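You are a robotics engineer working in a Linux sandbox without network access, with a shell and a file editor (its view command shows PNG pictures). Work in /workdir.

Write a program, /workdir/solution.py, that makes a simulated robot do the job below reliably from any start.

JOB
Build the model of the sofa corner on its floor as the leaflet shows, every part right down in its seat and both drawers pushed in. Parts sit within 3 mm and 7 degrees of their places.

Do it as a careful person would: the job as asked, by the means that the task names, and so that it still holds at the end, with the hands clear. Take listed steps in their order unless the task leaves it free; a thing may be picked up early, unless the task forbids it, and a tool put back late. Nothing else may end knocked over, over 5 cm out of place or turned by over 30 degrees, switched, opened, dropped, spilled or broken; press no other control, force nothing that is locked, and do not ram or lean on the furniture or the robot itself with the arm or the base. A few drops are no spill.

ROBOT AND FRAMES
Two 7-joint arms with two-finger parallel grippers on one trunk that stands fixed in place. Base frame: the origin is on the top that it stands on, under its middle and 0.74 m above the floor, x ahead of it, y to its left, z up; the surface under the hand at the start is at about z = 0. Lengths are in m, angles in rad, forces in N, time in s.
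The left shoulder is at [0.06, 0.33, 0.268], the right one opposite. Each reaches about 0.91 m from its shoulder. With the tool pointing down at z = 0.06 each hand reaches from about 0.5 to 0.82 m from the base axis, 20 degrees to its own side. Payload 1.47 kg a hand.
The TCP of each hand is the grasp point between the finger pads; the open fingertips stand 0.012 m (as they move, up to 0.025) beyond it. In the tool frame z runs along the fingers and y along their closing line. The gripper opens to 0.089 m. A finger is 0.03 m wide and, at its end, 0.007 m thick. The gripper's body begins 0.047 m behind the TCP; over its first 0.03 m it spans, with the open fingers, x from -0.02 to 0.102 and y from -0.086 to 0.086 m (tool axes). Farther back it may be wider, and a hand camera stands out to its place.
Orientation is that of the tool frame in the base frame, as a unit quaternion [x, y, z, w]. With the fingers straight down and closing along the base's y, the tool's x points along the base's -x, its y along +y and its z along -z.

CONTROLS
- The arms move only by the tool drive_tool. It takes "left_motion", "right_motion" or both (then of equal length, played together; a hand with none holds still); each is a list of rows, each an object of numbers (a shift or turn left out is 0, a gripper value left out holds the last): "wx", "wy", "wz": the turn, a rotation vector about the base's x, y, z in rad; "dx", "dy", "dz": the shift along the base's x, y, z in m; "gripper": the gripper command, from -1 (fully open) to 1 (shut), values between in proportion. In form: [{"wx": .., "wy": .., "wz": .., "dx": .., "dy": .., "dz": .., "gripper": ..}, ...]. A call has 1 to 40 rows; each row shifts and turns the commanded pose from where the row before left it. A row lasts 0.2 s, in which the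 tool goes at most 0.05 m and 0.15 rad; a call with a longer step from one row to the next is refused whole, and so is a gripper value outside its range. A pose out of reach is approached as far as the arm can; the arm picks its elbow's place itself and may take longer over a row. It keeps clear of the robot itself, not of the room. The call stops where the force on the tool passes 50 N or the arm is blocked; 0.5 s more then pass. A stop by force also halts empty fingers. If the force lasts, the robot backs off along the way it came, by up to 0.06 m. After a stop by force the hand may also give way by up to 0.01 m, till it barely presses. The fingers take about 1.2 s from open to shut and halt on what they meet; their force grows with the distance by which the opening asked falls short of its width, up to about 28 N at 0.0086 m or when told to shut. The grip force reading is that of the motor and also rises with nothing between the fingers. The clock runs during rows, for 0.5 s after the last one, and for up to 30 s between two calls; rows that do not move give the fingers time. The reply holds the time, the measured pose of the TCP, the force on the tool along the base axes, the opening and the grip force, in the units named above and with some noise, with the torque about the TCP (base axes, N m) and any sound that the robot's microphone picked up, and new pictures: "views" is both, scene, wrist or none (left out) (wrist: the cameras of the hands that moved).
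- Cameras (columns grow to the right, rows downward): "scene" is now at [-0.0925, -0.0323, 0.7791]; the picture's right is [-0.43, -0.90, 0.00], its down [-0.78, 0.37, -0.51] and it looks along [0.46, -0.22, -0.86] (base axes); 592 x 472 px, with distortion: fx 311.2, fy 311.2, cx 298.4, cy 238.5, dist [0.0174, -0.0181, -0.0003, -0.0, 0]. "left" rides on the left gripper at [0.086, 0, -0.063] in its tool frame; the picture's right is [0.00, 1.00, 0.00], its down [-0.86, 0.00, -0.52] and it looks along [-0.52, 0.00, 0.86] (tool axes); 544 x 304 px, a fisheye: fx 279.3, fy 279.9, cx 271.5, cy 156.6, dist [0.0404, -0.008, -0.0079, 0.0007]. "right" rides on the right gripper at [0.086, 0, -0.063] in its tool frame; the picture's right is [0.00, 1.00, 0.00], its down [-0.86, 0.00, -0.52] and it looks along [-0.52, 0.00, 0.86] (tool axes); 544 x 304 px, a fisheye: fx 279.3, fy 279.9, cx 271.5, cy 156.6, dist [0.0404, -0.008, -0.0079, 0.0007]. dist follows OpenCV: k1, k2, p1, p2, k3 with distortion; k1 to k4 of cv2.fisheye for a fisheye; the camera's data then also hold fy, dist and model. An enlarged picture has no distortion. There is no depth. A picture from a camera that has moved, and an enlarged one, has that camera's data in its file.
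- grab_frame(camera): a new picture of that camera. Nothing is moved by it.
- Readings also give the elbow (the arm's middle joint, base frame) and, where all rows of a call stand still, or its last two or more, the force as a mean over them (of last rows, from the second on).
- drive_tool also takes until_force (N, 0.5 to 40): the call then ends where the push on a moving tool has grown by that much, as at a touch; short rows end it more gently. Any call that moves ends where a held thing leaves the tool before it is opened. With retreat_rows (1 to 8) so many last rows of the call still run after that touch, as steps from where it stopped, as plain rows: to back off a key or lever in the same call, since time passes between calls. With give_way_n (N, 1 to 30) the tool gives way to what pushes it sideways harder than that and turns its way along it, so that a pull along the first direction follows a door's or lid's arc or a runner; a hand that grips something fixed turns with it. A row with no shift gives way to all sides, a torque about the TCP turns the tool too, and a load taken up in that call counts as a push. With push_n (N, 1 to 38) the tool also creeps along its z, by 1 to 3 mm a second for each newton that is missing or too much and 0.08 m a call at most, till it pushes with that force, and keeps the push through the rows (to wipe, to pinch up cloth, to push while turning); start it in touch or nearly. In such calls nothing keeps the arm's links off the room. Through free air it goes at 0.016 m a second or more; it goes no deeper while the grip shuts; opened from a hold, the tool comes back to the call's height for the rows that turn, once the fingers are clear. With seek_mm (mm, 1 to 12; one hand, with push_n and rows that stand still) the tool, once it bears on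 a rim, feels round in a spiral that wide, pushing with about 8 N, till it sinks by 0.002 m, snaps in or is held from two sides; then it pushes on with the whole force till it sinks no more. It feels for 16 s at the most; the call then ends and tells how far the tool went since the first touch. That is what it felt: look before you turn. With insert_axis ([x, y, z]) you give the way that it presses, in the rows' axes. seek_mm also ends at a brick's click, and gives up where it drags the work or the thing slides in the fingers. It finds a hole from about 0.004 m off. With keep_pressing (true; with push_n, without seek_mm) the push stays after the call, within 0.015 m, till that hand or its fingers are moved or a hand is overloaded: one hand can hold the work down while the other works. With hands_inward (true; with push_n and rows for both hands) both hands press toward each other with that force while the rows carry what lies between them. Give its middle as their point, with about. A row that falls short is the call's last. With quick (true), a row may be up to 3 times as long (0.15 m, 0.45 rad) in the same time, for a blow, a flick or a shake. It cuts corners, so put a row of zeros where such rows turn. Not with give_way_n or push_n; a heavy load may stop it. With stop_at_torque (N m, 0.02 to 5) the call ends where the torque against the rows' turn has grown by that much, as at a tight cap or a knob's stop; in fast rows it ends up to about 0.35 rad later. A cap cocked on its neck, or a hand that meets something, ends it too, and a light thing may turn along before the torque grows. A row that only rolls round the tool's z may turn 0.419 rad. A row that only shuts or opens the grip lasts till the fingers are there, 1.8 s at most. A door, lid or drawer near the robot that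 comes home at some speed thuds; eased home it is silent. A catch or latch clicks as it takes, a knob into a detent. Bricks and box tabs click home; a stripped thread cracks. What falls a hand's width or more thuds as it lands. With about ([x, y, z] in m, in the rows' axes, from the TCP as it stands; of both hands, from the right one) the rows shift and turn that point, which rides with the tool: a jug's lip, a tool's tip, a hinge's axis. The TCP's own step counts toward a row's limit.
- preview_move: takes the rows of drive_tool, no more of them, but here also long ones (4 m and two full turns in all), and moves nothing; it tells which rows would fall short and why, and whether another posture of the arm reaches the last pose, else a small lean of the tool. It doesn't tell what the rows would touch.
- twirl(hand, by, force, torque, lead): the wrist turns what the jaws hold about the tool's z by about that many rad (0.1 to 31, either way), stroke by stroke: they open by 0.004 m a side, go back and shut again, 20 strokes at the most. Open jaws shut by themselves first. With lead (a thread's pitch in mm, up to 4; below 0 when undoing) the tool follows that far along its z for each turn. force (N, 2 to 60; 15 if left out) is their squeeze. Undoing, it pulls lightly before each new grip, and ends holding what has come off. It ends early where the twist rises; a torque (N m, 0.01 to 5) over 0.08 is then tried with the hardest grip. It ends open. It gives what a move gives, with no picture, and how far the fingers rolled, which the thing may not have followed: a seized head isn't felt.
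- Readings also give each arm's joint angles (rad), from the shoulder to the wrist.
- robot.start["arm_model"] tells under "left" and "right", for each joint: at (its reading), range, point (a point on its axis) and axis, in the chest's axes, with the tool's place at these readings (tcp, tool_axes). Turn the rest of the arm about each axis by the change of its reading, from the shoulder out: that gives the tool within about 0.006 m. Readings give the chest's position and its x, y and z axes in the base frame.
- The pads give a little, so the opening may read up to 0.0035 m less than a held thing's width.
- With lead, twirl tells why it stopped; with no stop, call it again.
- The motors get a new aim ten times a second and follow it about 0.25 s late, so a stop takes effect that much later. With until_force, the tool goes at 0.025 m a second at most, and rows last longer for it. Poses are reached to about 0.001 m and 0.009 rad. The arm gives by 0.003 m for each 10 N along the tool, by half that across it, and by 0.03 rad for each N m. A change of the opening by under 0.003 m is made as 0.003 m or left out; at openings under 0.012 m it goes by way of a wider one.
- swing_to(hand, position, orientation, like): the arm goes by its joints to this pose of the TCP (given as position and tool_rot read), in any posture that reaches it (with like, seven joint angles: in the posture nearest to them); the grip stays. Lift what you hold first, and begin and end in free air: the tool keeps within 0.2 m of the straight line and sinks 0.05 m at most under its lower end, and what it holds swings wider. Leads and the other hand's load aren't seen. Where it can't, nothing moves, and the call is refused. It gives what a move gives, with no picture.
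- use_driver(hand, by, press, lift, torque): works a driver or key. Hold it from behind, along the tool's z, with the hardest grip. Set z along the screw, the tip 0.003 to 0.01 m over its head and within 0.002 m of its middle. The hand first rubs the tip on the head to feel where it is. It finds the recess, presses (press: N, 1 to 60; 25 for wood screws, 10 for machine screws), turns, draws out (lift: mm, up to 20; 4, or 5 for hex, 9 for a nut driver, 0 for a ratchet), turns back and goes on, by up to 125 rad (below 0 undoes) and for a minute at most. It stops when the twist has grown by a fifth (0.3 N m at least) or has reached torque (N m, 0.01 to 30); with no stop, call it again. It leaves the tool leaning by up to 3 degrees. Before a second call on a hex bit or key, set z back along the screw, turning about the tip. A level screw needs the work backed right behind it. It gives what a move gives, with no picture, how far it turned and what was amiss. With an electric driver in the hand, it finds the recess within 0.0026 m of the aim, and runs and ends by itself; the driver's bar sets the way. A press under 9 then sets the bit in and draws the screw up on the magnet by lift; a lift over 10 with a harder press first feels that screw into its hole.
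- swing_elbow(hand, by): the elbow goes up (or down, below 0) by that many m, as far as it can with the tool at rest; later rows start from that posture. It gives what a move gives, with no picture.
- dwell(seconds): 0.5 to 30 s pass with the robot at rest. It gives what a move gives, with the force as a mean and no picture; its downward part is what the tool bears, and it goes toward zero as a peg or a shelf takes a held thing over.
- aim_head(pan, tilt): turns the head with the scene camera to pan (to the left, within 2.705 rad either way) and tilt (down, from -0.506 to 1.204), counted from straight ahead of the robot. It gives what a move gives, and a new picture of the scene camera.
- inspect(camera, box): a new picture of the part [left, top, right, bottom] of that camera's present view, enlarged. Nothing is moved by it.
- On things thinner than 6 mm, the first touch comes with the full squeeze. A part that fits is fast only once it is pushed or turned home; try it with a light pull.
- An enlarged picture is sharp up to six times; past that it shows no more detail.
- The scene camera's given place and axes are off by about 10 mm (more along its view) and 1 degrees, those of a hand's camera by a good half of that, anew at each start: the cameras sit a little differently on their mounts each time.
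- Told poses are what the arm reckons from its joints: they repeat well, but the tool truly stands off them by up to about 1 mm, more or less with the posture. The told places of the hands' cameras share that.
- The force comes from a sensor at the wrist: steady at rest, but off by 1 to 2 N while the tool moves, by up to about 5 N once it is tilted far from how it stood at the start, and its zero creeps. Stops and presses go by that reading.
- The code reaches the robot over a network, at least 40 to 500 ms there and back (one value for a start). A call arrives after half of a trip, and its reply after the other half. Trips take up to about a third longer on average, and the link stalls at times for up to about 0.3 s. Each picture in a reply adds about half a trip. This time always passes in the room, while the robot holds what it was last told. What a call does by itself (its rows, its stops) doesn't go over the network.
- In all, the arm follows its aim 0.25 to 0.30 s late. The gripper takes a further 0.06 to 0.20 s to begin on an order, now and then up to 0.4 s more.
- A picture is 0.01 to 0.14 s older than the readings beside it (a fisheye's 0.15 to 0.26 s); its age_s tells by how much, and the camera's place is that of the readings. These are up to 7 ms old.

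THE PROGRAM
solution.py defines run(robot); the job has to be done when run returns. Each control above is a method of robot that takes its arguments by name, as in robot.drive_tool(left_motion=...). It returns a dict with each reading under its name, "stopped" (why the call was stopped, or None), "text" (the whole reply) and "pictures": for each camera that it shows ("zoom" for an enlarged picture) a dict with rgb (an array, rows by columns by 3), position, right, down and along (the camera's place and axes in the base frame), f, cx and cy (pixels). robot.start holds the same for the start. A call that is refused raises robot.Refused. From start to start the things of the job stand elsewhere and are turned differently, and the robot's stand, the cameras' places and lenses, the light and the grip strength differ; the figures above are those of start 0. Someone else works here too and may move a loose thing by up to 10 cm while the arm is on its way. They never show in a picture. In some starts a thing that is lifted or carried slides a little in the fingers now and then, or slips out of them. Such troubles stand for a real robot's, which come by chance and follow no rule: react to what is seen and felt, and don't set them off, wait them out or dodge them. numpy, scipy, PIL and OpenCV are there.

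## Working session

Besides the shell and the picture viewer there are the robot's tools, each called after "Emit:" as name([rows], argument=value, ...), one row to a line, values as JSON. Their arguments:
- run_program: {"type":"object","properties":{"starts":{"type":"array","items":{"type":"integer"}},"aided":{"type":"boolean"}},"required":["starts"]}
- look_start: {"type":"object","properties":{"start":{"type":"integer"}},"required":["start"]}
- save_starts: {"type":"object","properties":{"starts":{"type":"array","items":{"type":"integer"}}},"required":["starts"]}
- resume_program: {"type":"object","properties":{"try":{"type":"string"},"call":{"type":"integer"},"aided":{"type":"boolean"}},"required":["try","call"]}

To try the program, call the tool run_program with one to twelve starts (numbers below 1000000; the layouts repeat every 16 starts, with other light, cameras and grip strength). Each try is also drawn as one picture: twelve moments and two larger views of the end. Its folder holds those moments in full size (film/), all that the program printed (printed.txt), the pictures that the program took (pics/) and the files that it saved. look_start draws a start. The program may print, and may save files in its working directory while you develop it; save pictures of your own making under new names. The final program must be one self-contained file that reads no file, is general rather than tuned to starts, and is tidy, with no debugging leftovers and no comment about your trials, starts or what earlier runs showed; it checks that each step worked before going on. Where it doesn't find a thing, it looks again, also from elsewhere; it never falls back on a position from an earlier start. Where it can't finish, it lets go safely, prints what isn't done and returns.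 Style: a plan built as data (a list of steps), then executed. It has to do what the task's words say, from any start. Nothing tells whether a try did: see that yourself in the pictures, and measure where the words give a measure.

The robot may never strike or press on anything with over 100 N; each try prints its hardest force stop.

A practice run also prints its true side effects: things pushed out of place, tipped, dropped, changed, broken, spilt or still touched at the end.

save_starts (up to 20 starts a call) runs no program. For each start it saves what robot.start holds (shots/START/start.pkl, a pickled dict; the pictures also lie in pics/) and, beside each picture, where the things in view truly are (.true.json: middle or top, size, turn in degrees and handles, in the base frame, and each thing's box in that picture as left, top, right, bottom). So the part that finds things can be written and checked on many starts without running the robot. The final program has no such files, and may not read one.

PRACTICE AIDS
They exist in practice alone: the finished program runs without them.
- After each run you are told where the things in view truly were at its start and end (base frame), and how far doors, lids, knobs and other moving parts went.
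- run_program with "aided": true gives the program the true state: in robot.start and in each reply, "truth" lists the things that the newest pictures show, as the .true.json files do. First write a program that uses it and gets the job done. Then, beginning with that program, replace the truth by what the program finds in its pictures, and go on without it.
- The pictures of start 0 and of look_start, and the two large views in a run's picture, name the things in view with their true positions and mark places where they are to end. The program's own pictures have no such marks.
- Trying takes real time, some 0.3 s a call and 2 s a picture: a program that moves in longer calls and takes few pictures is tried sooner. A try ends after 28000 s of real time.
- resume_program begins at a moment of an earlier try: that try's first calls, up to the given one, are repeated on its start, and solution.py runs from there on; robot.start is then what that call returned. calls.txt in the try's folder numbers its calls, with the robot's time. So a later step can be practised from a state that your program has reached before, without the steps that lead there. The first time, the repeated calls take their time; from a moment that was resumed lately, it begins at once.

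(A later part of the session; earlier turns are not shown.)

```bash
cd /workdir && ls && cat src/a_geometry.py
```

```text
dev
pics
runs
shots
solution.py
src
start0
import itertools
from dataclasses import dataclass, field

import cv2
import numpy as np
from scipy.spatial import ConvexHull
from scipy.spatial.transform import Rotation

MM = 1e-3
DEG = np.pi / 180
UP = np.array([0.0, 0.0, 1.0])
inv = np.linalg.inv
norm = np.linalg.norm


# ---------------------------------------------------------------------------
# Frames: 4 x 4 matrices
# ---------------------------------------------------------------------------

def frame(position=(0, 0, 0), turn=(0, 0, 0)):
    """A frame from its origin and a rotation vector or matrix."""
    T = np.eye(4)
    T[:3, 3] = position
    T[:3, :3] = turn if np.ndim(turn) == 2 else Rotation.from_rotvec(turn).as_matrix()
    return T


def upright(x, y, z=0.0, yaw=0.0):
    return frame((x, y, z), (0, 0, yaw))


def twist(v):
    return frame(v[:3], v[3:])


def turn_of(T):
    return Rotation.from_matrix(T[:3, :3]).as_rotvec()


def yaw_of(T):
    return np.arctan2(T[1, 0] - T[0, 1], T[0, 0] + T[1, 1])


def apply(T, points):
    return np.asarray(points) @ T[:3, :3].T + T[:3, 3]


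def shifted(T, step):
    return frame(step) @ T


def unit(v):
    return v / np.maximum(norm(v, axis=-1, keepdims=True), 1e-12)


def dot(a, b):
    return (a * b).sum(-1)


def wrap(angle):
    return (angle + np.pi) % (2 * np.pi) - np.pi


# ---------------------------------------------------------------------------
# Shapes: convex solids and outlines on their faces (sizes in mm)
# ---------------------------------------------------------------------------

OUTLINE, CREASE, HOLE = range(3)


class Solid:
    """A convex body with its faces and edges."""

    def __init__(self, points, creases=True):
        points = np.asarray(points, float) * MM
        hull = ConvexHull(points)
        normals = hull.equations[:, :3]
        one, two = np.repeat(np.arange(len(normals)), 3), hull.neighbors.ravel()
        bend = dot(normals[one], normals[two])
        keep = (one < two) & (bend < 1 - 1e-8)
        self.corners = points[hull.vertices]
        self.planes = np.unique(hull.equations.round(7), axis=0)
        self.edges = np.stack([points[hull.simplices[:, [1, 2, 0]].ravel()],
                               points[hull.simplices[:, [2, 0, 1]].ravel()],
                               normals[one], normals[two]], 1)[keep]
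        self.sharp = (bend < 0.5)[keep] & creases

    def blocks(self, eye, ends):
        """Which of the lines from the eye to these points pass through the body."""
        height = self.planes[:, :3] @ eye + self.planes[:, 3]
        rate = (ends - eye) @ self.planes[:, :3].T
        at = -height / np.where(np.abs(rate) < 1e-12, 1e-12, rate)
        enter = np.where(rate < 0, at, 0).max(1)
        return np.maximum(enter, 0) < np.minimum(np.where(rate >= 0, at, 1).min(1), 1)


def box(x, y, z, rounded=0.0, creases=True):
    """A box over the ranges x, y and z."""
    low, high = np.array([x, y, z], float).T
    corners = np.array(list(itertools.product(*zip(low + rounded, high - rounded))))
    if not rounded:
        return Solid(corners, creases)
    octant = unit(np.array([v for v in itertools.product(range(4), repeat=3) if sum(v) == 3], float))
    signs = np.sign(corners - (low + high) / 2)
    return Solid((corners[:, None] + rounded * signs[:, None] * octant).reshape(-1, 3), False)


def circle(x, y, z, radius, sides=32):
    angles = np.arange(sides) * 2 * np.pi / sides
    return np.c_[x + radius * np.cos(angles), y + radius * np.sin(angles), np.full(sides, z)]


def rectangle(x, y, z, width, depth):
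    return [(x + i * width / 2, y + j * depth / 2, z) for i, j in ((-1, -1), (1, -1), (1, 1), (-1, 1))]


def turned(profile, x=0.0, y=0.0, sides=32, creases=False):
    """A convex body of revolution from (height, radius) pairs."""
    return Solid(np.vstack([circle(x, y, z, r, sides) for z, r in profile]), creases)


def span(size, middle=0.0):
    return middle - size / 2, middle + size / 2


class Shape:
    """Solids, and dark holes in their faces (corners counter-clockwise, seen from outside)."""

    def __init__(self, solids, holes=(), outlined=True):
        self.solids = solids
        edges = [s.edges for s in solids if outlined]
        kinds = [np.where(s.sharp, CREASE, OUTLINE) for s in solids if outlined]
        for hole in holes:
            ring = np.asarray(hole, float) * MM
            normal = np.tile(unit(np.cross(ring[1] - ring[0], ring[2] - ring[1])), (len(ring), 1))
            edges.append(np.stack([ring, np.roll(ring, -1, 0), normal, normal], 1))
            kinds.append(np.full(len(ring), HOLE))
        self.edges, self.kinds = np.concatenate(edges), np.concatenate(kinds)
        self.corners = np.vstack([s.corners for s in solids])
        self.low, self.high = self.corners.min(0), self.corners.max(0)
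        self.middle = (self.low + self.high) / 2
        self.radius = norm(self.corners - self.middle, axis=1).max()

    def blocks(self, eye, ends):
        hit = np.zeros(len(ends), bool)
        along = unit(ends - eye)
        near = norm(np.cross(self.middle - eye, along), axis=1) < self.radius
        if near.any():
            for solid in self.solids:
                hit[near] |= solid.blocks(eye, ends[near])
        return hit

    def contour(self, eye, step):
        """Points on the edges that the eye sees, with outward direction, share of length and kind."""
        a, b, one, two = self.edges.transpose(1, 0, 2)
        sight = unit(eye - a)
        faces = np.array([dot(sight, one), dot(sight, two)])
        rim = (faces[0] > 0) != (faces[1] > 0)
        seen = rim | ((faces.min(0) > 0.12) & (self.kinds != OUTLINE))
        across = np.cross(b - a, sight)[seen]
        kind = np.where(rim, OUTLINE, self.kinds)[seen]
        outward = unit(across) * np.where((kind == HOLE) | (dot(across, (one + two)[seen]) > 0), 1, -1)[:, None]
        length = norm(across, axis=1) / step
        count = np.maximum(1, np.round(length)).astype(int)
        index = np.repeat(np.arange(len(count)), count)
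        part = (np.arange(len(index)) - np.repeat(np.cumsum(count) - count, count) + 0.5) / count[index]
        points = a[seen][index] + part[:, None] * (b - a)[seen][index]
        outward, kind, share = outward[index], kind[index], (length / count)[index]
        ray = unit(points - eye)
        probe = points + np.where(kind[:, None] == OUTLINE, 0.3 * MM * outward + 4 * MM * ray, -0.6 * MM * ray)
        keep = share > 0.04
        keep[keep] = ~self.blocks(eye, probe[keep])
        return points[keep], outward[keep], share[keep], kind[keep]
```

```bash
cd /workdir && cat src/c_view.py && cat dev/lib.py dev/kin.py dev/base.py
```

```text
# ---------------------------------------------------------------------------
# Pictures, and the fit of shapes to their edges
# ---------------------------------------------------------------------------

class View:
    """A picture with its camera; fix is the camera's true frame in its told one."""

    def __init__(self, picture, fix=np.eye(4), cover=()):
        self.rgb = picture.get("rgb")
        self.size = np.array(self.rgb.shape[1::-1])
        axes = np.array([picture["right"], picture["down"], picture["along"]]).T
        self.told = frame(picture["position"], Rotation.from_matrix(axes).as_matrix())
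        self.T = self.told @ fix
        self.focal = np.array([picture["f"], picture.get("fy", picture["f"])])
        self.centre = np.array([picture["cx"], picture["cy"]])
        self.lens, self.dist = picture.get("model"), picture.get("dist")
        self.cover = list(cover)
        self._smooth = None

    @property
    def eye(self):
        return self.T[:3, 3]

    def pixel(self, local):
        """Pixels of points given in the camera's frame."""
        side, depth = local[..., :2], local[..., 2:]
        if self.lens == "fisheye":
            off = np.maximum(norm(side, axis=-1, keepdims=True), 1e-9)
            angle = np.arctan2(off, depth)
            plane = side / off * angle * np.polyval([*self.dist[3::-1], 1], np.minimum(angle ** 2, 1.7))
        else:
            plane = side / np.maximum(depth, 1e-4)
            if self.lens:
                plane = plane * np.polyval([*self.dist[1::-1], 1], np.minimum(dot(plane, plane), 2))[..., None]
        return plane * self.focal + self.centre

    def project(self, points):
        return self.pixel(apply(inv(self.T), points))

    def holds(self, pixels, margin=0):
        return ((pixels > margin) & (pixels < self.size - 1 - margin)).all(-1)

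    def covered(self, points, cover=()):
        """Which points lie behind the fingers or other known things."""
        hit = np.zeros(len(points), bool)
        for shape, T in [*self.cover, *cover]:
            hit |= shape.blocks(apply(inv(T), self.eye), apply(inv(T), points))
        return hit

    @property
    def smooth(self):
        if self._smooth is None:
            self._smooth = cv2.GaussianBlur(self.rgb.astype(np.float32), (0, 0), 0.8)
        return self._smooth


def sample(image, pixels):
    pixels = np.atleast_3d(pixels).astype(np.float32) if pixels.ndim == 3 else pixels[None].astype(np.float32)
    return cv2.remap(image, pixels[..., 0], pixels[..., 1], cv2.INTER_LINEAR, borderMode=cv2.BORDER_REPLICATE)


class Edges:
    """The contour of a shape in one view, with the picture's edge strength across it."""

    def __init__(self, view, shape, local, reach, gain, cover=(), count=220):
        eye = inv(local)[:3, 3]
        self.view = view
        self.scale = view.focal[0] / norm(apply(local, shape.middle))
        step = max(3 / self.scale, min(shape.radius * 9 / count, 9 / self.scale))
        points, outward, share, kind = shape.contour(eye, step)
        pixels = view.pixel(apply(local, points))
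        keep = view.holds(pixels, 3)
        ray = unit(points - eye)
        for side in (-1, 1):
            probes = points + side * 0.7 * MM * outward - 1.5 * MM * ray
            keep[keep] = ~view.covered(apply(view.T @ local, probes[keep]), cover)
        self.seen = share[keep].sum() / max(share.sum(), 1e-9)
        self.points, self.share, self.kind, self.pixels = points[keep], share[keep], kind[keep], pixels[keep]
        tangent = np.cross(outward, ray)[keep]
        along = unit(view.pixel(apply(local, self.points + 1e-4 * tangent)) - self.pixels)
        self.normal = along[:, ::-1] * (1, -1)
        out = view.pixel(apply(local, self.points + 1e-4 * outward[keep])) - self.pixels
        self.normal *= np.sign(dot(self.normal, out))[:, None]
        half = int(reach * self.scale) + 4
        self.offsets = np.arange(-half, half + 1.0)
        self.strength = np.zeros((len(self.points), len(self.offsets)))
        if len(self.points):
            line = self.pixels[:, None] + self.offsets[:, None] * self.normal[:, None]
            colour = sum(sample(view.smooth, line + k * along[:, None]) for k in (-2.0, 0.0, 2.0)) / 3 + 12
            slope = np.gradient(colour, axis=1) / norm(colour.mean(1) + 12, axis=1)[:, None, None]
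            shade = dot(slope, unit(colour))
            tint = norm(slope - shade[..., None] * unit(colour), axis=2)
            self.strength = np.hypot(gain[0] * shade, gain[1] * tint)
            self.strength[self.kind == HOLE] = np.maximum(shade[self.kind == HOLE], 0)

    def moved(self, local):
        """How far the points go along their normals (pixels) with the shape at another place."""
        return dot(self.view.pixel(apply(local, self.points)) - self.pixels, self.normal)

    def peaks(self, width):
        """Per point the best edge near the contour: its offset and how distinct it is (0 to 1)."""
        s = self.strength
        crest = (s[:, 1:-1] >= s[:, :-2]) & (s[:, 1:-1] > s[:, 2:])
        merit = crest * distinct(s[:, 1:-1]) * np.exp(-0.5 * (self.offsets[1:-1] / width) ** 2)
        rows, best = np.arange(len(s)), merit.argmax(1) + 1
        left, top, right = s[rows, best - 1], s[rows, best], s[rows, best + 1]
        fine = 0.5 * (right - left) / np.maximum(2 * top - left - right, 1e-9)
        return self.offsets[best] + np.clip(fine, -0.5, 0.5), distinct(top) * (merit.max(1) > 0)

    def ridge(self, blur):
        """The edge strength less its surroundings, smoothed by so many pixels."""
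        s = distinct(self.strength).astype(np.float32)
        wide = [cv2.GaussianBlur(s, (2 * int(3 * w) + 1, 1), w, borderType=cv2.BORDER_REPLICATE)
                for w in (blur, 3 * blur + 3)]
        return wide[0] - 0.7 * wide[1]


def distinct(strength):
    return strength ** 2 / (strength ** 2 + 0.016 ** 2)


@dataclass
class Fit:
    x: np.ndarray
    match: float            # share of the contour that lies on an edge of the picture
    seen: float             # share of the contour that is in view
    spread: np.ndarray      # standard error of x


def fit(views, shape, place, x, slack, gain=(1, 4), cover=(), search=None, widths=(1.2, 0.7, 0.4, 0.3, 0.3)):
    """Find the numbers x for which the shape at place(view, x), in the camera's frame, lies on the edges.

    slack tells how far each number may be off, search gives a grid of steps to try first.
    """
    x, slack = np.array(x, float), np.array(slack, float)
    prior = x.copy()

    def linear(reach):
        edges = [Edges(v, shape, place(v, x), reach, gain, cover) for v in views]
        edges = [e for e in edges if len(e.points) > 5]
        rates = [np.stack([e.moved(place(e.view, x + 1e-4 * d)) for d in np.eye(len(x))], 1) / 1e-4 for e in edges]
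        return edges, rates

    if search is not None:
        steps, reach, blur = search
        merit = -0.002 * ((steps / slack) ** 2).sum(1)
        edges, rates = linear(reach)
        for e, rate in zip(edges, rates):
            at = np.clip(np.round(steps @ rate.T - e.offsets[0]), 0, len(e.offsets) - 1).astype(int)
            values = e.ridge(max(1.0, blur * e.scale))[np.arange(len(rate)), at]
            merit += values @ e.share / e.share.sum() / len(edges)
        x += steps[merit.argmax()]
    result = Fit(x, 0.0, 0.0, slack)
    for width in widths:
        edges, rates = linear(3 * width * MM)
        if not edges:
            return Fit(x, 0.0, 0.0, slack)
        soft = np.concatenate([np.full(len(e.points), max(width * MM * e.scale, 1.0)) for e in edges])
        found = [e.peaks(max(width * MM * e.scale, 1.0)) for e in edges]
        offset, clear = (np.concatenate(c) for c in zip(*found))
        share, rate = np.concatenate([e.share for e in edges]), np.vstack(rates)
        step = np.zeros(len(x))
        for _ in range(4):
            weight = 0.3 * share * clear / (1 + ((offset - rate @ step) / (0.7 * soft)) ** 2) ** 2
            hold = (rate.T * weight) @ rate + np.diag(slack ** -2.0)
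            step = np.linalg.solve(hold, (rate.T * weight) @ offset + (prior - x) / slack ** 2)
        x = x + step
        on = clear * (np.abs(offset - rate @ step) < 0.5 + soft)
        result = Fit(x, on @ share / share.sum(), max(e.seen for e in edges), np.sqrt(np.diag(inv(hold))))
    return result


def grid(*axes):
    """All steps for a search, from (range either way, spacing) for each number."""
    ticks = [np.arange(-round(r / s), round(r / s) + 1) * s for r, s in axes]
    return np.stack(np.meshgrid(*ticks, indexing="ij"), -1).reshape(-1, len(axes))
import glob,pickle,json,sys,time
for _f in sorted(glob.glob('/workdir/src/*.py')): exec(compile(open(_f).read(),_f,'exec'))
np.set_printoptions(precision=2,suppress=True,linewidth=170)
def overlay(view,items,scale=1,img=None,crop=None):
    im=(view.rgb[...,::-1] if img is None else img).copy()
    if scale!=1: im=cv2.resize(im,None,fx=scale,fy=scale,interpolation=cv2.INTER_CUBIC)
    for shape,T in items:
        e=Edges(view,shape,inv(view.T)@T,0.001,(1,4))
        for p,k in zip(e.pixels,e.kind):
            q=np.round((p+0.5)*scale-0.5).astype(int); cv2.circle(im,tuple(map(int,q)),1 if scale>1 else 0,[(0,0,255),(255,0,0),(0,255,0)][k],-1)
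    if crop is not None:
        px=(view.project(apply(items[0][1],items[0][0].corners))*scale); lo=np.maximum(px.min(0)-crop,0).astype(int); hi=(px.max(0)+crop).astype(int)
        im=im[lo[1]:hi[1],lo[0]:hi[0]]
    return im
def sheet(ims,cols,out='pics/m.png',cell=None,rot=True,labels=None):
    ims=[np.ascontiguousarray(i[::-1,::-1] if rot else i) for i in ims]
    if cell: ims=[cv2.resize(i,None,fx=cell/max(i.shape[:2]),fy=cell/max(i.shape[:2]),interpolation=cv2.INTER_AREA if cell<max(i.shape[:2]) else cv2.INTER_CUBIC) for i in ims]
    H=max(i.shape[0] for i in ims); W=max(i.shape[1] for i in ims); M=np.zeros((-(-len(ims)//cols)*H,cols*W,3),np.uint8)
    for k,i in enumerate(ims):
        if labels: cv2.putText(i,str(labels[k]),(3,14),0,0.45,(0,0,255),1)
        M[k//cols*H:k//cols*H+i.shape[0],k%cols*W:k%cols*W+i.shape[1]]=i
    cv2.imwrite(out,M)
import numpy as np
from scipy.spatial.transform import Rotation as Rot
def skew(a): return np.array([[0,-a[2],a[1]],[a[2],0,-a[0]],[-a[1],a[0],0]])
class Chain:
    def __init__(s,model,chest):
        s.q0=np.array(model['at']); s.lim=np.array(model['range']); s.p=np.array(model['point'])+chest
        s.a=np.array(model['axis']); s.a/=np.linalg.norm(s.a,axis=1)[:,None]
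        s.tcp=np.array(model['tcp'])+chest; s.R=Rot.from_matrix(np.array(model['tool_axes']).T).as_matrix()
        s.K=np.array([skew(a) for a in s.a]); s.K2=s.K@s.K
    def fk(s,q):
        q=np.atleast_2d(q); n=len(q); R=np.tile(np.eye(3),(n,1,1)); t=np.zeros((n,3)); P=np.empty((n,7,3)); A=np.empty((n,7,3))
        d=q-s.q0; sn,cs=np.sin(d),1-np.cos(d)
        for i in range(7):
            P[:,i]=R@s.p[i]+t; A[:,i]=R@s.a[i]
            R=R@(np.eye(3)+sn[:,i,None,None]*s.K[i]+cs[:,i,None,None]*s.K2[i]); t=P[:,i]-R@s.p[i]
        return R@s.tcp+t,R@s.R,P,A
    def ik(s,p,R,q,iters=60,margin=0.06):
        q=np.array(np.atleast_2d(q),float)
        for it in range(iters):
            tp,tR,P,A=s.fk(q)
            e=np.c_[p-tp,0.25*Rot.from_matrix(R@tR.transpose(0,2,1)).as_rotvec()]
            J=np.concatenate([np.cross(A,tp[:,None]-P),0.25*A],2).transpose(0,2,1)
            dq=(J.transpose(0,2,1)@np.linalg.solve(J@J.transpose(0,2,1)+4e-4*np.eye(6),e[...,None]))[...,0]
            dq/=np.maximum(1,np.abs(dq).max(1)/0.4)[:,None]
            q=np.clip(q+dq,s.lim[:,0]+margin,s.lim[:,1]-margin)
        return q,np.linalg.norm(e,axis=1)
import numpy as np, cv2, pickle
from scipy.spatial.transform import Rotation as Rot
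def down(yaw, tilt=0.0):
    return Rot.from_euler('z',yaw)*Rot.from_euler('y',-tilt)*Rot.from_quat([0,1,0,0])
class Dev:
    def __init__(s,robot):
        s.robot=robot; s.r=robot.start; s.pics=dict(robot.start.get('pictures',{})); s.n=0
    def call(s,name,**k):
        r=getattr(s.robot,name)(**k)
        if 'left_position' in r: s.r=r
        s.pics.update(r.get('pictures',{}))
        if r.get('stopped'): print('STOPPED',name,r['stopped'])
        return r
    def pose(s,h): return np.array(s.r[h+'_position']), Rot.from_quat(s.r[h+'_tool_rot'])
    def rows(s,h,p,R,step=0.045,grip=None):
        p0,R0=s.pose(h); d=np.array(p)-p0; w=(R*R0.inv()).as_rotvec()
        n=int(max(1,np.ceil(np.linalg.norm(d)/step),np.ceil(np.linalg.norm(w)/0.14)))
        row=dict(zip(('dx','dy','dz','wx','wy','wz'),map(float,np.r_[d,w]/n)))
        if grip is not None: row['gripper']=grip
        return [row]*n
    def move(s,h,p,R,step=0.045,grip=None,**k):
        rows=s.rows(h,p,R,step,grip)
        for i in range(0,len(rows),40):
            r=s.call('drive_tool',**{h+'_motion':rows[i:i+40]},**k)
        return r
    def proj(s,pic,P):
        d=np.array(P,float)-pic['position']; x,y,z=d@pic['right'],d@pic['down'],d@pic['along']
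        if pic.get('model')=='fisheye':
            r=np.hypot(x,y); t=np.arctan2(r,z); k=pic['dist']; td=t*(1+k[0]*t**2+k[1]*t**4+k[2]*t**6+k[3]*t**8)
            return pic['cx']+pic['f']*td*x/r, pic['cy']+pic['fy']*td*y/r
        return pic['cx']+pic['f']*x/z, pic['cy']+pic['f']*y/z
    def zoom(s,cam,P,zf=6):
        pic=s.pics[cam]; u,v=s.proj(pic,P); H,W=pic['rgb'].shape[:2]
        w,h=W/zf,H/zf
        l=int(np.clip(u-w/2,0,W-w)); t=int(np.clip(v-h/2,0,H-h))
        return s.call('inspect',camera=cam,box=[l,t,int(l+w),int(t+h)])['pictures']['zoom']
    def setup(s):
        s.ch={h:Chain(s.robot.start['arm_model'][h],np.array(s.robot.start['chest position'])) for h in('left','right')}
    def swing(s,h,p,R):
        c=s.ch[h]; q0=np.array(s.r[h+'_joint angles']); rng=np.random.default_rng(0)
        seeds=np.vstack([q0,q0+rng.normal(size=(30,7))*0.8])
        q,e=c.ik(np.array(p),R.as_matrix(),seeds); ok=e<1e-3
        if not ok.any(): print('no ik',p); return False
        q=q[ok]; P=c.fk(q)[2]; cost=np.abs(q-q0).sum(1)*0.2+np.abs(q[:,4])-5*P[:,3,2]
        for k in np.argsort(cost)[:3]:
            try:
                s.call('swing_to',hand=h,position=list(map(float,p)),orientation=list(map(float,R.as_quat())),like=list(map(float,q[k]))); return True
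            except s.robot.Refused as ex: print('refused',p,ex)
        return False
    def view(s,h,T,yaw,tilt=0,D=0.2,zf=4,high=0.27,tag=''):
        R=down(yaw,tilt); C=np.array(T)-D*R.apply([-0.52,0,0.854]); p=C-R.apply([0.086,0,-0.063])
        p0,R0=s.pose(h)
        if p0[2]<high-0.01: s.move(h,[p0[0],p0[1],high],R0)
        if not s.swing(h,[p[0],p[1],max(high,p[2])],R): return
        s.move(h,p,R); r=s.call('drive_tool',**{h+'_motion':[{}]},views='wrist')
        z=s.zoom(h,T,zf); s.n+=1
        pickle.dump(dict(hand=h,T=T,full=r['pictures'][h],zoom=z,p=r[h+'_position'],q=r[h+'_tool_rot'],j=r[h+'_joint angles']),open(f'v{s.n:02d}_{tag}.pkl','wb'))
```

View /workdir/start0/pics/000_scene.png

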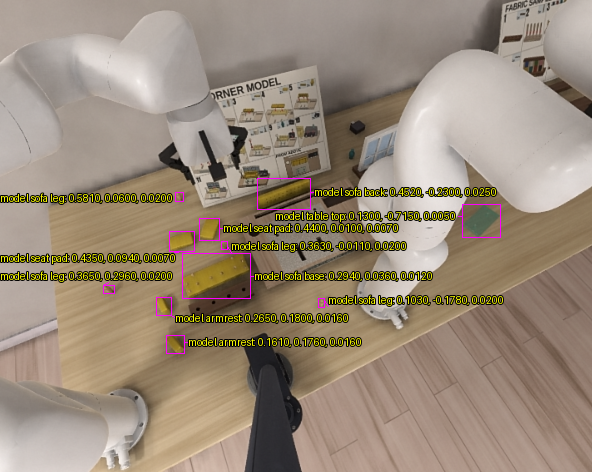

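```bash
cd /workdir && cat solution.py && ls runs dev pics runs/007_start4 runs/009_start4 && python -c "
import json
d=json.load(open('shots/4/pics/000_scene.true.json'))
print(json.dumps(d)[:2500])
"
```

```text
import numpy as np
from scipy.spatial.transform import Rotation as Rot
def skew(a): return np.array([[0,-a[2],a[1]],[a[2],0,-a[0]],[-a[1],a[0],0]])
class Chain:
    def __init__(s,model,chest):
        s.q0=np.array(model['at']); s.lim=np.array(model['range']); s.p=np.array(model['point'])+chest
        s.a=np.array(model['axis']); s.a/=np.linalg.norm(s.a,axis=1)[:,None]
        s.tcp=np.array(model['tcp'])+chest; s.R=Rot.from_matrix(np.array(model['tool_axes']).T).as_matrix()
        s.K=np.array([skew(a) for a in s.a]); s.K2=s.K@s.K
    def fk(s,q):
        q=np.atleast_2d(q); n=len(q); R=np.tile(np.eye(3),(n,1,1)); t=np.zeros((n,3)); P=np.empty((n,7,3)); A=np.empty((n,7,3))
        d=q-s.q0; sn,cs=np.sin(d),1-np.cos(d)
        for i in range(7):
            P[:,i]=R@s.p[i]+t; A[:,i]=R@s.a[i]
            R=R@(np.eye(3)+sn[:,i,None,None]*s.K[i]+cs[:,i,None,None]*s.K2[i]); t=P[:,i]-R@s.p[i]
        return R@s.tcp+t,R@s.R,P,A
    def ik(s,p,R,q,iters=60,margin=0.06):
        q=np.array(np.atleast_2d(q),float)
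        for it in range(iters):
            tp,tR,P,A=s.fk(q)
            e=np.c_[p-tp,0.25*Rot.from_matrix(R@tR.transpose(0,2,1)).as_rotvec()]
            J=np.concatenate([np.cross(A,tp[:,None]-P),0.25*A],2).transpose(0,2,1)
            dq=(J.transpose(0,2,1)@np.linalg.solve(J@J.transpose(0,2,1)+4e-4*np.eye(6),e[...,None]))[...,0]
            dq/=np.maximum(1,np.abs(dq).max(1)/0.4)[:,None]
            q=np.clip(q+dq,s.lim[:,0]+margin,s.lim[:,1]-margin)
        return q,np.linalg.norm(e,axis=1)
import numpy as np, cv2, pickle
from scipy.spatial.transform import Rotation as Rot
def down(yaw, tilt=0.0):
    return Rot.from_euler('z',yaw)*Rot.from_euler('y',-tilt)*Rot.from_quat([0,1,0,0])
class Dev:
    def __init__(s,robot):
        s.robot=robot; s.r=robot.start; s.pics=dict(robot.start.get('pictures',{})); s.n=0
    def call(s,name,**k):
        r=getattr(s.robot,name)(**k)
        if 'left_position' in r: s.r=r
        s.pics.update(r.get('pictures',{}))
        if r.get('stopped'): print('STOPPED',name,r['stopped'])
        return r
    def pose(s,h): return np.array(s.r[h+'_position']), Rot.from_quat(s.r[h+'_tool_rot'])
    def rows(s,h,p,R,step=0.045,grip=None):
        p0,R0=s.pose(h); d=np.array(p)-p0; w=(R*R0.inv()).as_rotvec()
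        n=int(max(1,np.ceil(np.linalg.norm(d)/step),np.ceil(np.linalg.norm(w)/0.14)))
        row=dict(zip(('dx','dy','dz','wx','wy','wz'),map(float,np.r_[d,w]/n)))
        if grip is not None: row['gripper']=grip
        return [row]*n
    def move(s,h,p,R,step=0.045,grip=None,**k):
        rows=s.rows(h,p,R,step,grip)
        for i in range(0,len(rows),40):
            r=s.call('drive_tool',**{h+'_motion':rows[i:i+40]},**k)
        return r
    def proj(s,pic,P):
        d=np.array(P,float)-pic['position']; x,y,z=d@pic['right'],d@pic['down'],d@pic['along']
        if pic.get('model')=='fisheye':
            r=np.hypot(x,y); t=np.arctan2(r,z); k=pic['dist']; td=t*(1+k[0]*t**2+k[1]*t**4+k[2]*t**6+k[3]*t**8)
            return pic['cx']+pic['f']*td*x/r, pic['cy']+pic['fy']*td*y/r
        return pic['cx']+pic['f']*x/z, pic['cy']+pic['f']*y/z
    def zoom(s,cam,P,zf=6):
        pic=s.pics[cam]; u,v=s.proj(pic,P); H,W=pic['rgb'].shape[:2]
        w,h=W/zf,H/zf
        l=int(np.clip(u-w/2,0,W-w)); t=int(np.clip(v-h/2,0,H-h))
        return s.call('inspect',camera=cam,box=[l,t,int(l+w),int(t+h)])['pictures']['zoom']
    def setup(s):
        s.ch={h:Chain(s.robot.start['arm_model'][h],np.array(s.robot.start['chest position'])) for h in('left','right')}
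    def swing(s,h,p,R):
        c=s.ch[h]; q0=np.array(s.r[h+'_joint angles']); rng=np.random.default_rng(0)
        seeds=np.vstack([q0,q0+rng.normal(size=(30,7))*0.8])
        q,e=c.ik(np.array(p),R.as_matrix(),seeds); ok=e<1e-3
        if not ok.any(): print('no ik',p); return False
        q=q[ok]; P=c.fk(q)[2]; cost=np.abs(q-q0).sum(1)*0.2+np.abs(q[:,4])-5*P[:,3,2]
        for k in np.argsort(cost)[:3]:
            try:
                s.call('swing_to',hand=h,position=list(map(float,p)),orientation=list(map(float,R.as_quat())),like=list(map(float,q[k]))); return True
            except s.robot.Refused as ex: print('refused',p,ex)
        return False
    def view(s,h,T,yaw,tilt=0,D=0.2,zf=4,high=0.27,tag=''):
        R=down(yaw,tilt); C=np.array(T)-D*R.apply([-0.52,0,0.854]); p=C-R.apply([0.086,0,-0.063])
        p0,R0=s.pose(h)
        if p0[2]<high-0.01: s.move(h,[p0[0],p0[1],high],R0)
        if not s.swing(h,[p[0],p[1],max(high,p[2])],R): return
        s.move(h,p,R); r=s.call('drive_tool',**{h+'_motion':[{}]},views='wrist')
        z=s.zoom(h,T,zf); s.n+=1
        pickle.dump(dict(hand=h,T=T,full=r['pictures'][h],zoom=z,p=r[h+'_position'],q=r[h+'_tool_rot'],j=r[h+'_joint angles']),open(f'v{s.n:02d}_{tag}.pkl','wb'))
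def run(robot):
    d=Dev(robot); d.setup(); r=np.radians; log=[]
    def mv(h,p,R):
        q0=d.r[h+'_joint angles']; p0,R0=d.pose(h); t0=d.r['time_s']; rows=d.rows(h,p,R)
        pv=robot.preview_move(**{h+'_motion':rows[:40]})
        o=d.move(h,p,R); log.append((h,q0,p0,R0.as_matrix(),p,R.as_matrix(),o[h+'_joint angles']))
        print(h,p,'err',np.round((d.pose(h)[0]-p)*1e3,1),len(rows),round(o['time_s']-t0,1),'PV',{k:v for k,v in pv.items() if k not in('pictures',)} if len(log)<2 else pv['text'][:330])
    def sw(h,q):
        c=d.ch[h]; p,R,_,_=c.fk(np.array(q,float)); t0=d.r['time_s']; q0=np.array(d.r[h+'_joint angles'])
        try:
            o=d.call('swing_to',hand=h,position=p[0].tolist(),orientation=Rot.from_matrix(R[0]).as_quat().tolist(),like=list(q))
            print('swing',p[0].round(2),'dq',np.abs(q-q0).max().round(2),'t',round(o['time_s']-t0,1),'qerr',np.abs(np.array(o[h+'_joint angles'])-q).max().round(3))
        except robot.Refused as e: print('refused',q,e)
    sw('right',[-1.4,0,0,1.75,0,1.39,0])
    sw('left',[0,0,0,1.75,0,1.39,-2.0]); sw('left',[0,0,0,1.75,0,1.39,0.0]); sw('left',[0.5,0,0,1.75,0,1.39,0.0]); sw('left',[0.0,0,0,1.75,0,1.39,0.0])
    h='left'; mv(h,[0.45,0.45,0.2],down(r(180))); mv(h,[0.35,0.0,0.2],down(r(180))); mv(h,[0.35,-0.2,0.25],down(r(120))); mv(h,[0.25,0.2,0.15],down(r(150),-0.5))
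    mv(h,[0.12,0.17,0.12],down(r(150))); mv(h,[0.2,0.33,0.12],down(r(180))); mv(h,[0.16,0.33,0.12],down(r(180))); mv(h,[0.4,0.33,0.15],down(r(180))); mv(h,[0.4,0.33,0.15],down(r(40))); mv(h,[0.4,0.33,0.15],down(r(-40)));  mv(h,[0.4,0.33,0.35],down(r(90)))
    sw('left',[-1.4,0,0,1.75,0,1.39,0])
    sw('right',[0,0,0,1.75,0,1.39,0])
    h='right'; mv(h,[0.3,-0.5,0.2],down(r(120))); mv(h,[0.35,0.1,0.15],down(r(120))); mv(h,[0.16,0.3,0.15],down(r(120))); mv(h,[0.12,-0.1,0.15],down(r(180))); mv(h,[0.3,-0.3,0.2],down(r(180),0.5)); mv(h,[0.1,-0.5,0.12],down(r(90),0.5)); mv(h,[0.1,-0.43,0.1],down(r(110),0.5))
    pickle.dump(log,open('log.pkl','wb'))
dev:
base.py
dims.py
floorfit.pkl
floorfit2.pkl
floorfit3.pkl
kin.py
lib.py
mont.py
pm.py
t1.py
t2.py
t3.py
t3b.py
t4.py
t5.py
t6.py
t7.py
t8.py
vis.py

pics:
m.png
m2.png
scenes0.png
scenes1.png
scenes2.png
scenes3.png

runs:
002_start1
003_start4
004_start4
005_start8
006_start7
007_start4
008_start4
009_start4

runs/007_start4:
calls.txt
film
film.png
pics
printed.txt
solution.py
v01_floor.pkl
v02_floor.pkl
v03_floor.pkl
v04_floor.pkl
v05_trestle.pkl
v06_trestle.pkl
v07_trestle.pkl
v08_top.pkl
v09_top.pkl
v10_stand.pkl
v11_stand.pkl
v12_stand.pkl
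v13_shade.pkl
v14_shade.pkl
v15_side.pkl
v16_side.pkl
v17_vase.pkl
v18_vase.pkl
v19_drawer.pkl
v20_drawer.pkl
v21_drawer.pkl
v22_window.pkl
v23_window.pkl
v24_leg.pkl
v25_leg.pkl
v26_base.pkl
v27_base.pkl
v28_base.pkl
v29_pad.pkl
v30_arm.pkl
v31_arm.pkl
v32_arm.pkl
v33_back.pkl
v34_back.pkl
v35_back.pkl
v36_floor.pkl
v37_floor.pkl
v38_floor.pkl
v39_floor.pkl

runs/009_start4:
calls.txt
film
film.png
log.pkl
pics
printed.txt
solution.py
{"time_s": 0.0, "things": [{"name": "model sofa leg", "centre": [0.425, 0.297, 0.02], "size": [0.013, 0.013, 0.039], "yaw": 161.0, "tilt": 0, "foot_top_z": [0.0, 0.039], "box": [222, 183, 228, 191]}, {"name": "model sofa leg", "centre": [0.332, 0.465, 0.02], "size": [0.013, 0.013, 0.039], "yaw": -76.0, "tilt": 0, "foot_top_z": [0.0, 0.039], "box": [160, 204, 168, 212]}, {"name": "model sofa leg", "centre": [0.435, 0.361, 0.02], "size": [0.013, 0.013, 0.039], "yaw": -34.0, "tilt": 0, "foot_top_z": [0.0, 0.039], "box": [203, 179, 209, 188]}, {"name": "model sofa leg", "centre": [0.161, 0.322, 0.02], "size": [0.013, 0.013, 0.039], "yaw": -122.0, "tilt": 0, "foot_top_z": [0.0, 0.039], "box": [193, 261, 200, 269]}, {"name": "model sofa base", "centre": [0.318, 0.351, 0.012], "size": [0.168, 0.058, 0.024], "yaw": -103.0, "tilt": 0, "foot_top_z": [0.0, 0.024], "box": [171, 201, 230, 234]}, {"name": "model seat pad", "centre": [0.206, 0.516, 0.007], "size": [0.064, 0.041, 0.014], "yaw": 77.0, "tilt": 0, "foot_top_z": [0.0, 0.014]}, {"name": "model armrest", "centre": [0.29, 0.507, 0.016], "size": [0.017, 0.041, 0.032], "yaw": 122.0, "tilt": 0, "foot_top_z": [0.0, 0.032], "box": [140, 212, 153, 228]}, {"name": "model seat pad", "centre": [0.133, 0.204, 0.007], "size": [0.064, 0.041, 0.014], "yaw": -151.0, "tilt": 0, "foot_top_z": [0.0, 0.014], "box":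 [228, 267, 249, 294]}, {"name": "model armrest", "centre": [0.473, 0.117, 0.016], "size": [0.017, 0.041, 0.032], "yaw": 160.0, "tilt": 0, "foot_top_z": [0.0, 0.032], "box": [277, 173, 291, 186]}, {"name": "model sofa back", "centre": [0.508, 0.452, 0.025], "size": [0.168, 0.015, 0.05], "yaw": 88.0, "tilt": 0, "foot_top_z": [0.0, 0.05], "box": [154, 153, 210, 170]}, {"name": "model table trestle", "centre": [0.153, -0.095, 0.025], "size": [0.012, 0.048, 0.05], "yaw": -75.0, "tilt": 0, "foot_top_z": [0.0, 0.05], "box": [345, 270, 355, 292]}, {"name": "model table trestle", "centre": [0.208, -0.25, 0.025], "size": [0.012, 0.048, 0.05], "yaw": -94.0, "tilt": 0, "foot_top_z": [0.0, 0.05], "box": [403, 255, 412, 278]}, {"name": "model table top", "centre": [0.069, -0.144, 0.005], "size": [0.104, 0.054, 0.009], "yaw": 99.0, "tilt": 0, "foot_top_z": [0.0, 0.009], "box": [345, 304, 390, 328]}, {"name": "model lamp stand", "centre": [0.234, -0.205, 0.056], "size": [0.032, 0.032, 0.112], "yaw": -166.0, "tilt": 0, "foot_top_z": [0.0, 0.112], "box": [382, 242, 401, 265]}, {"name": "model lampshade", "centre": [0.361, -0.447, 0.014]
```

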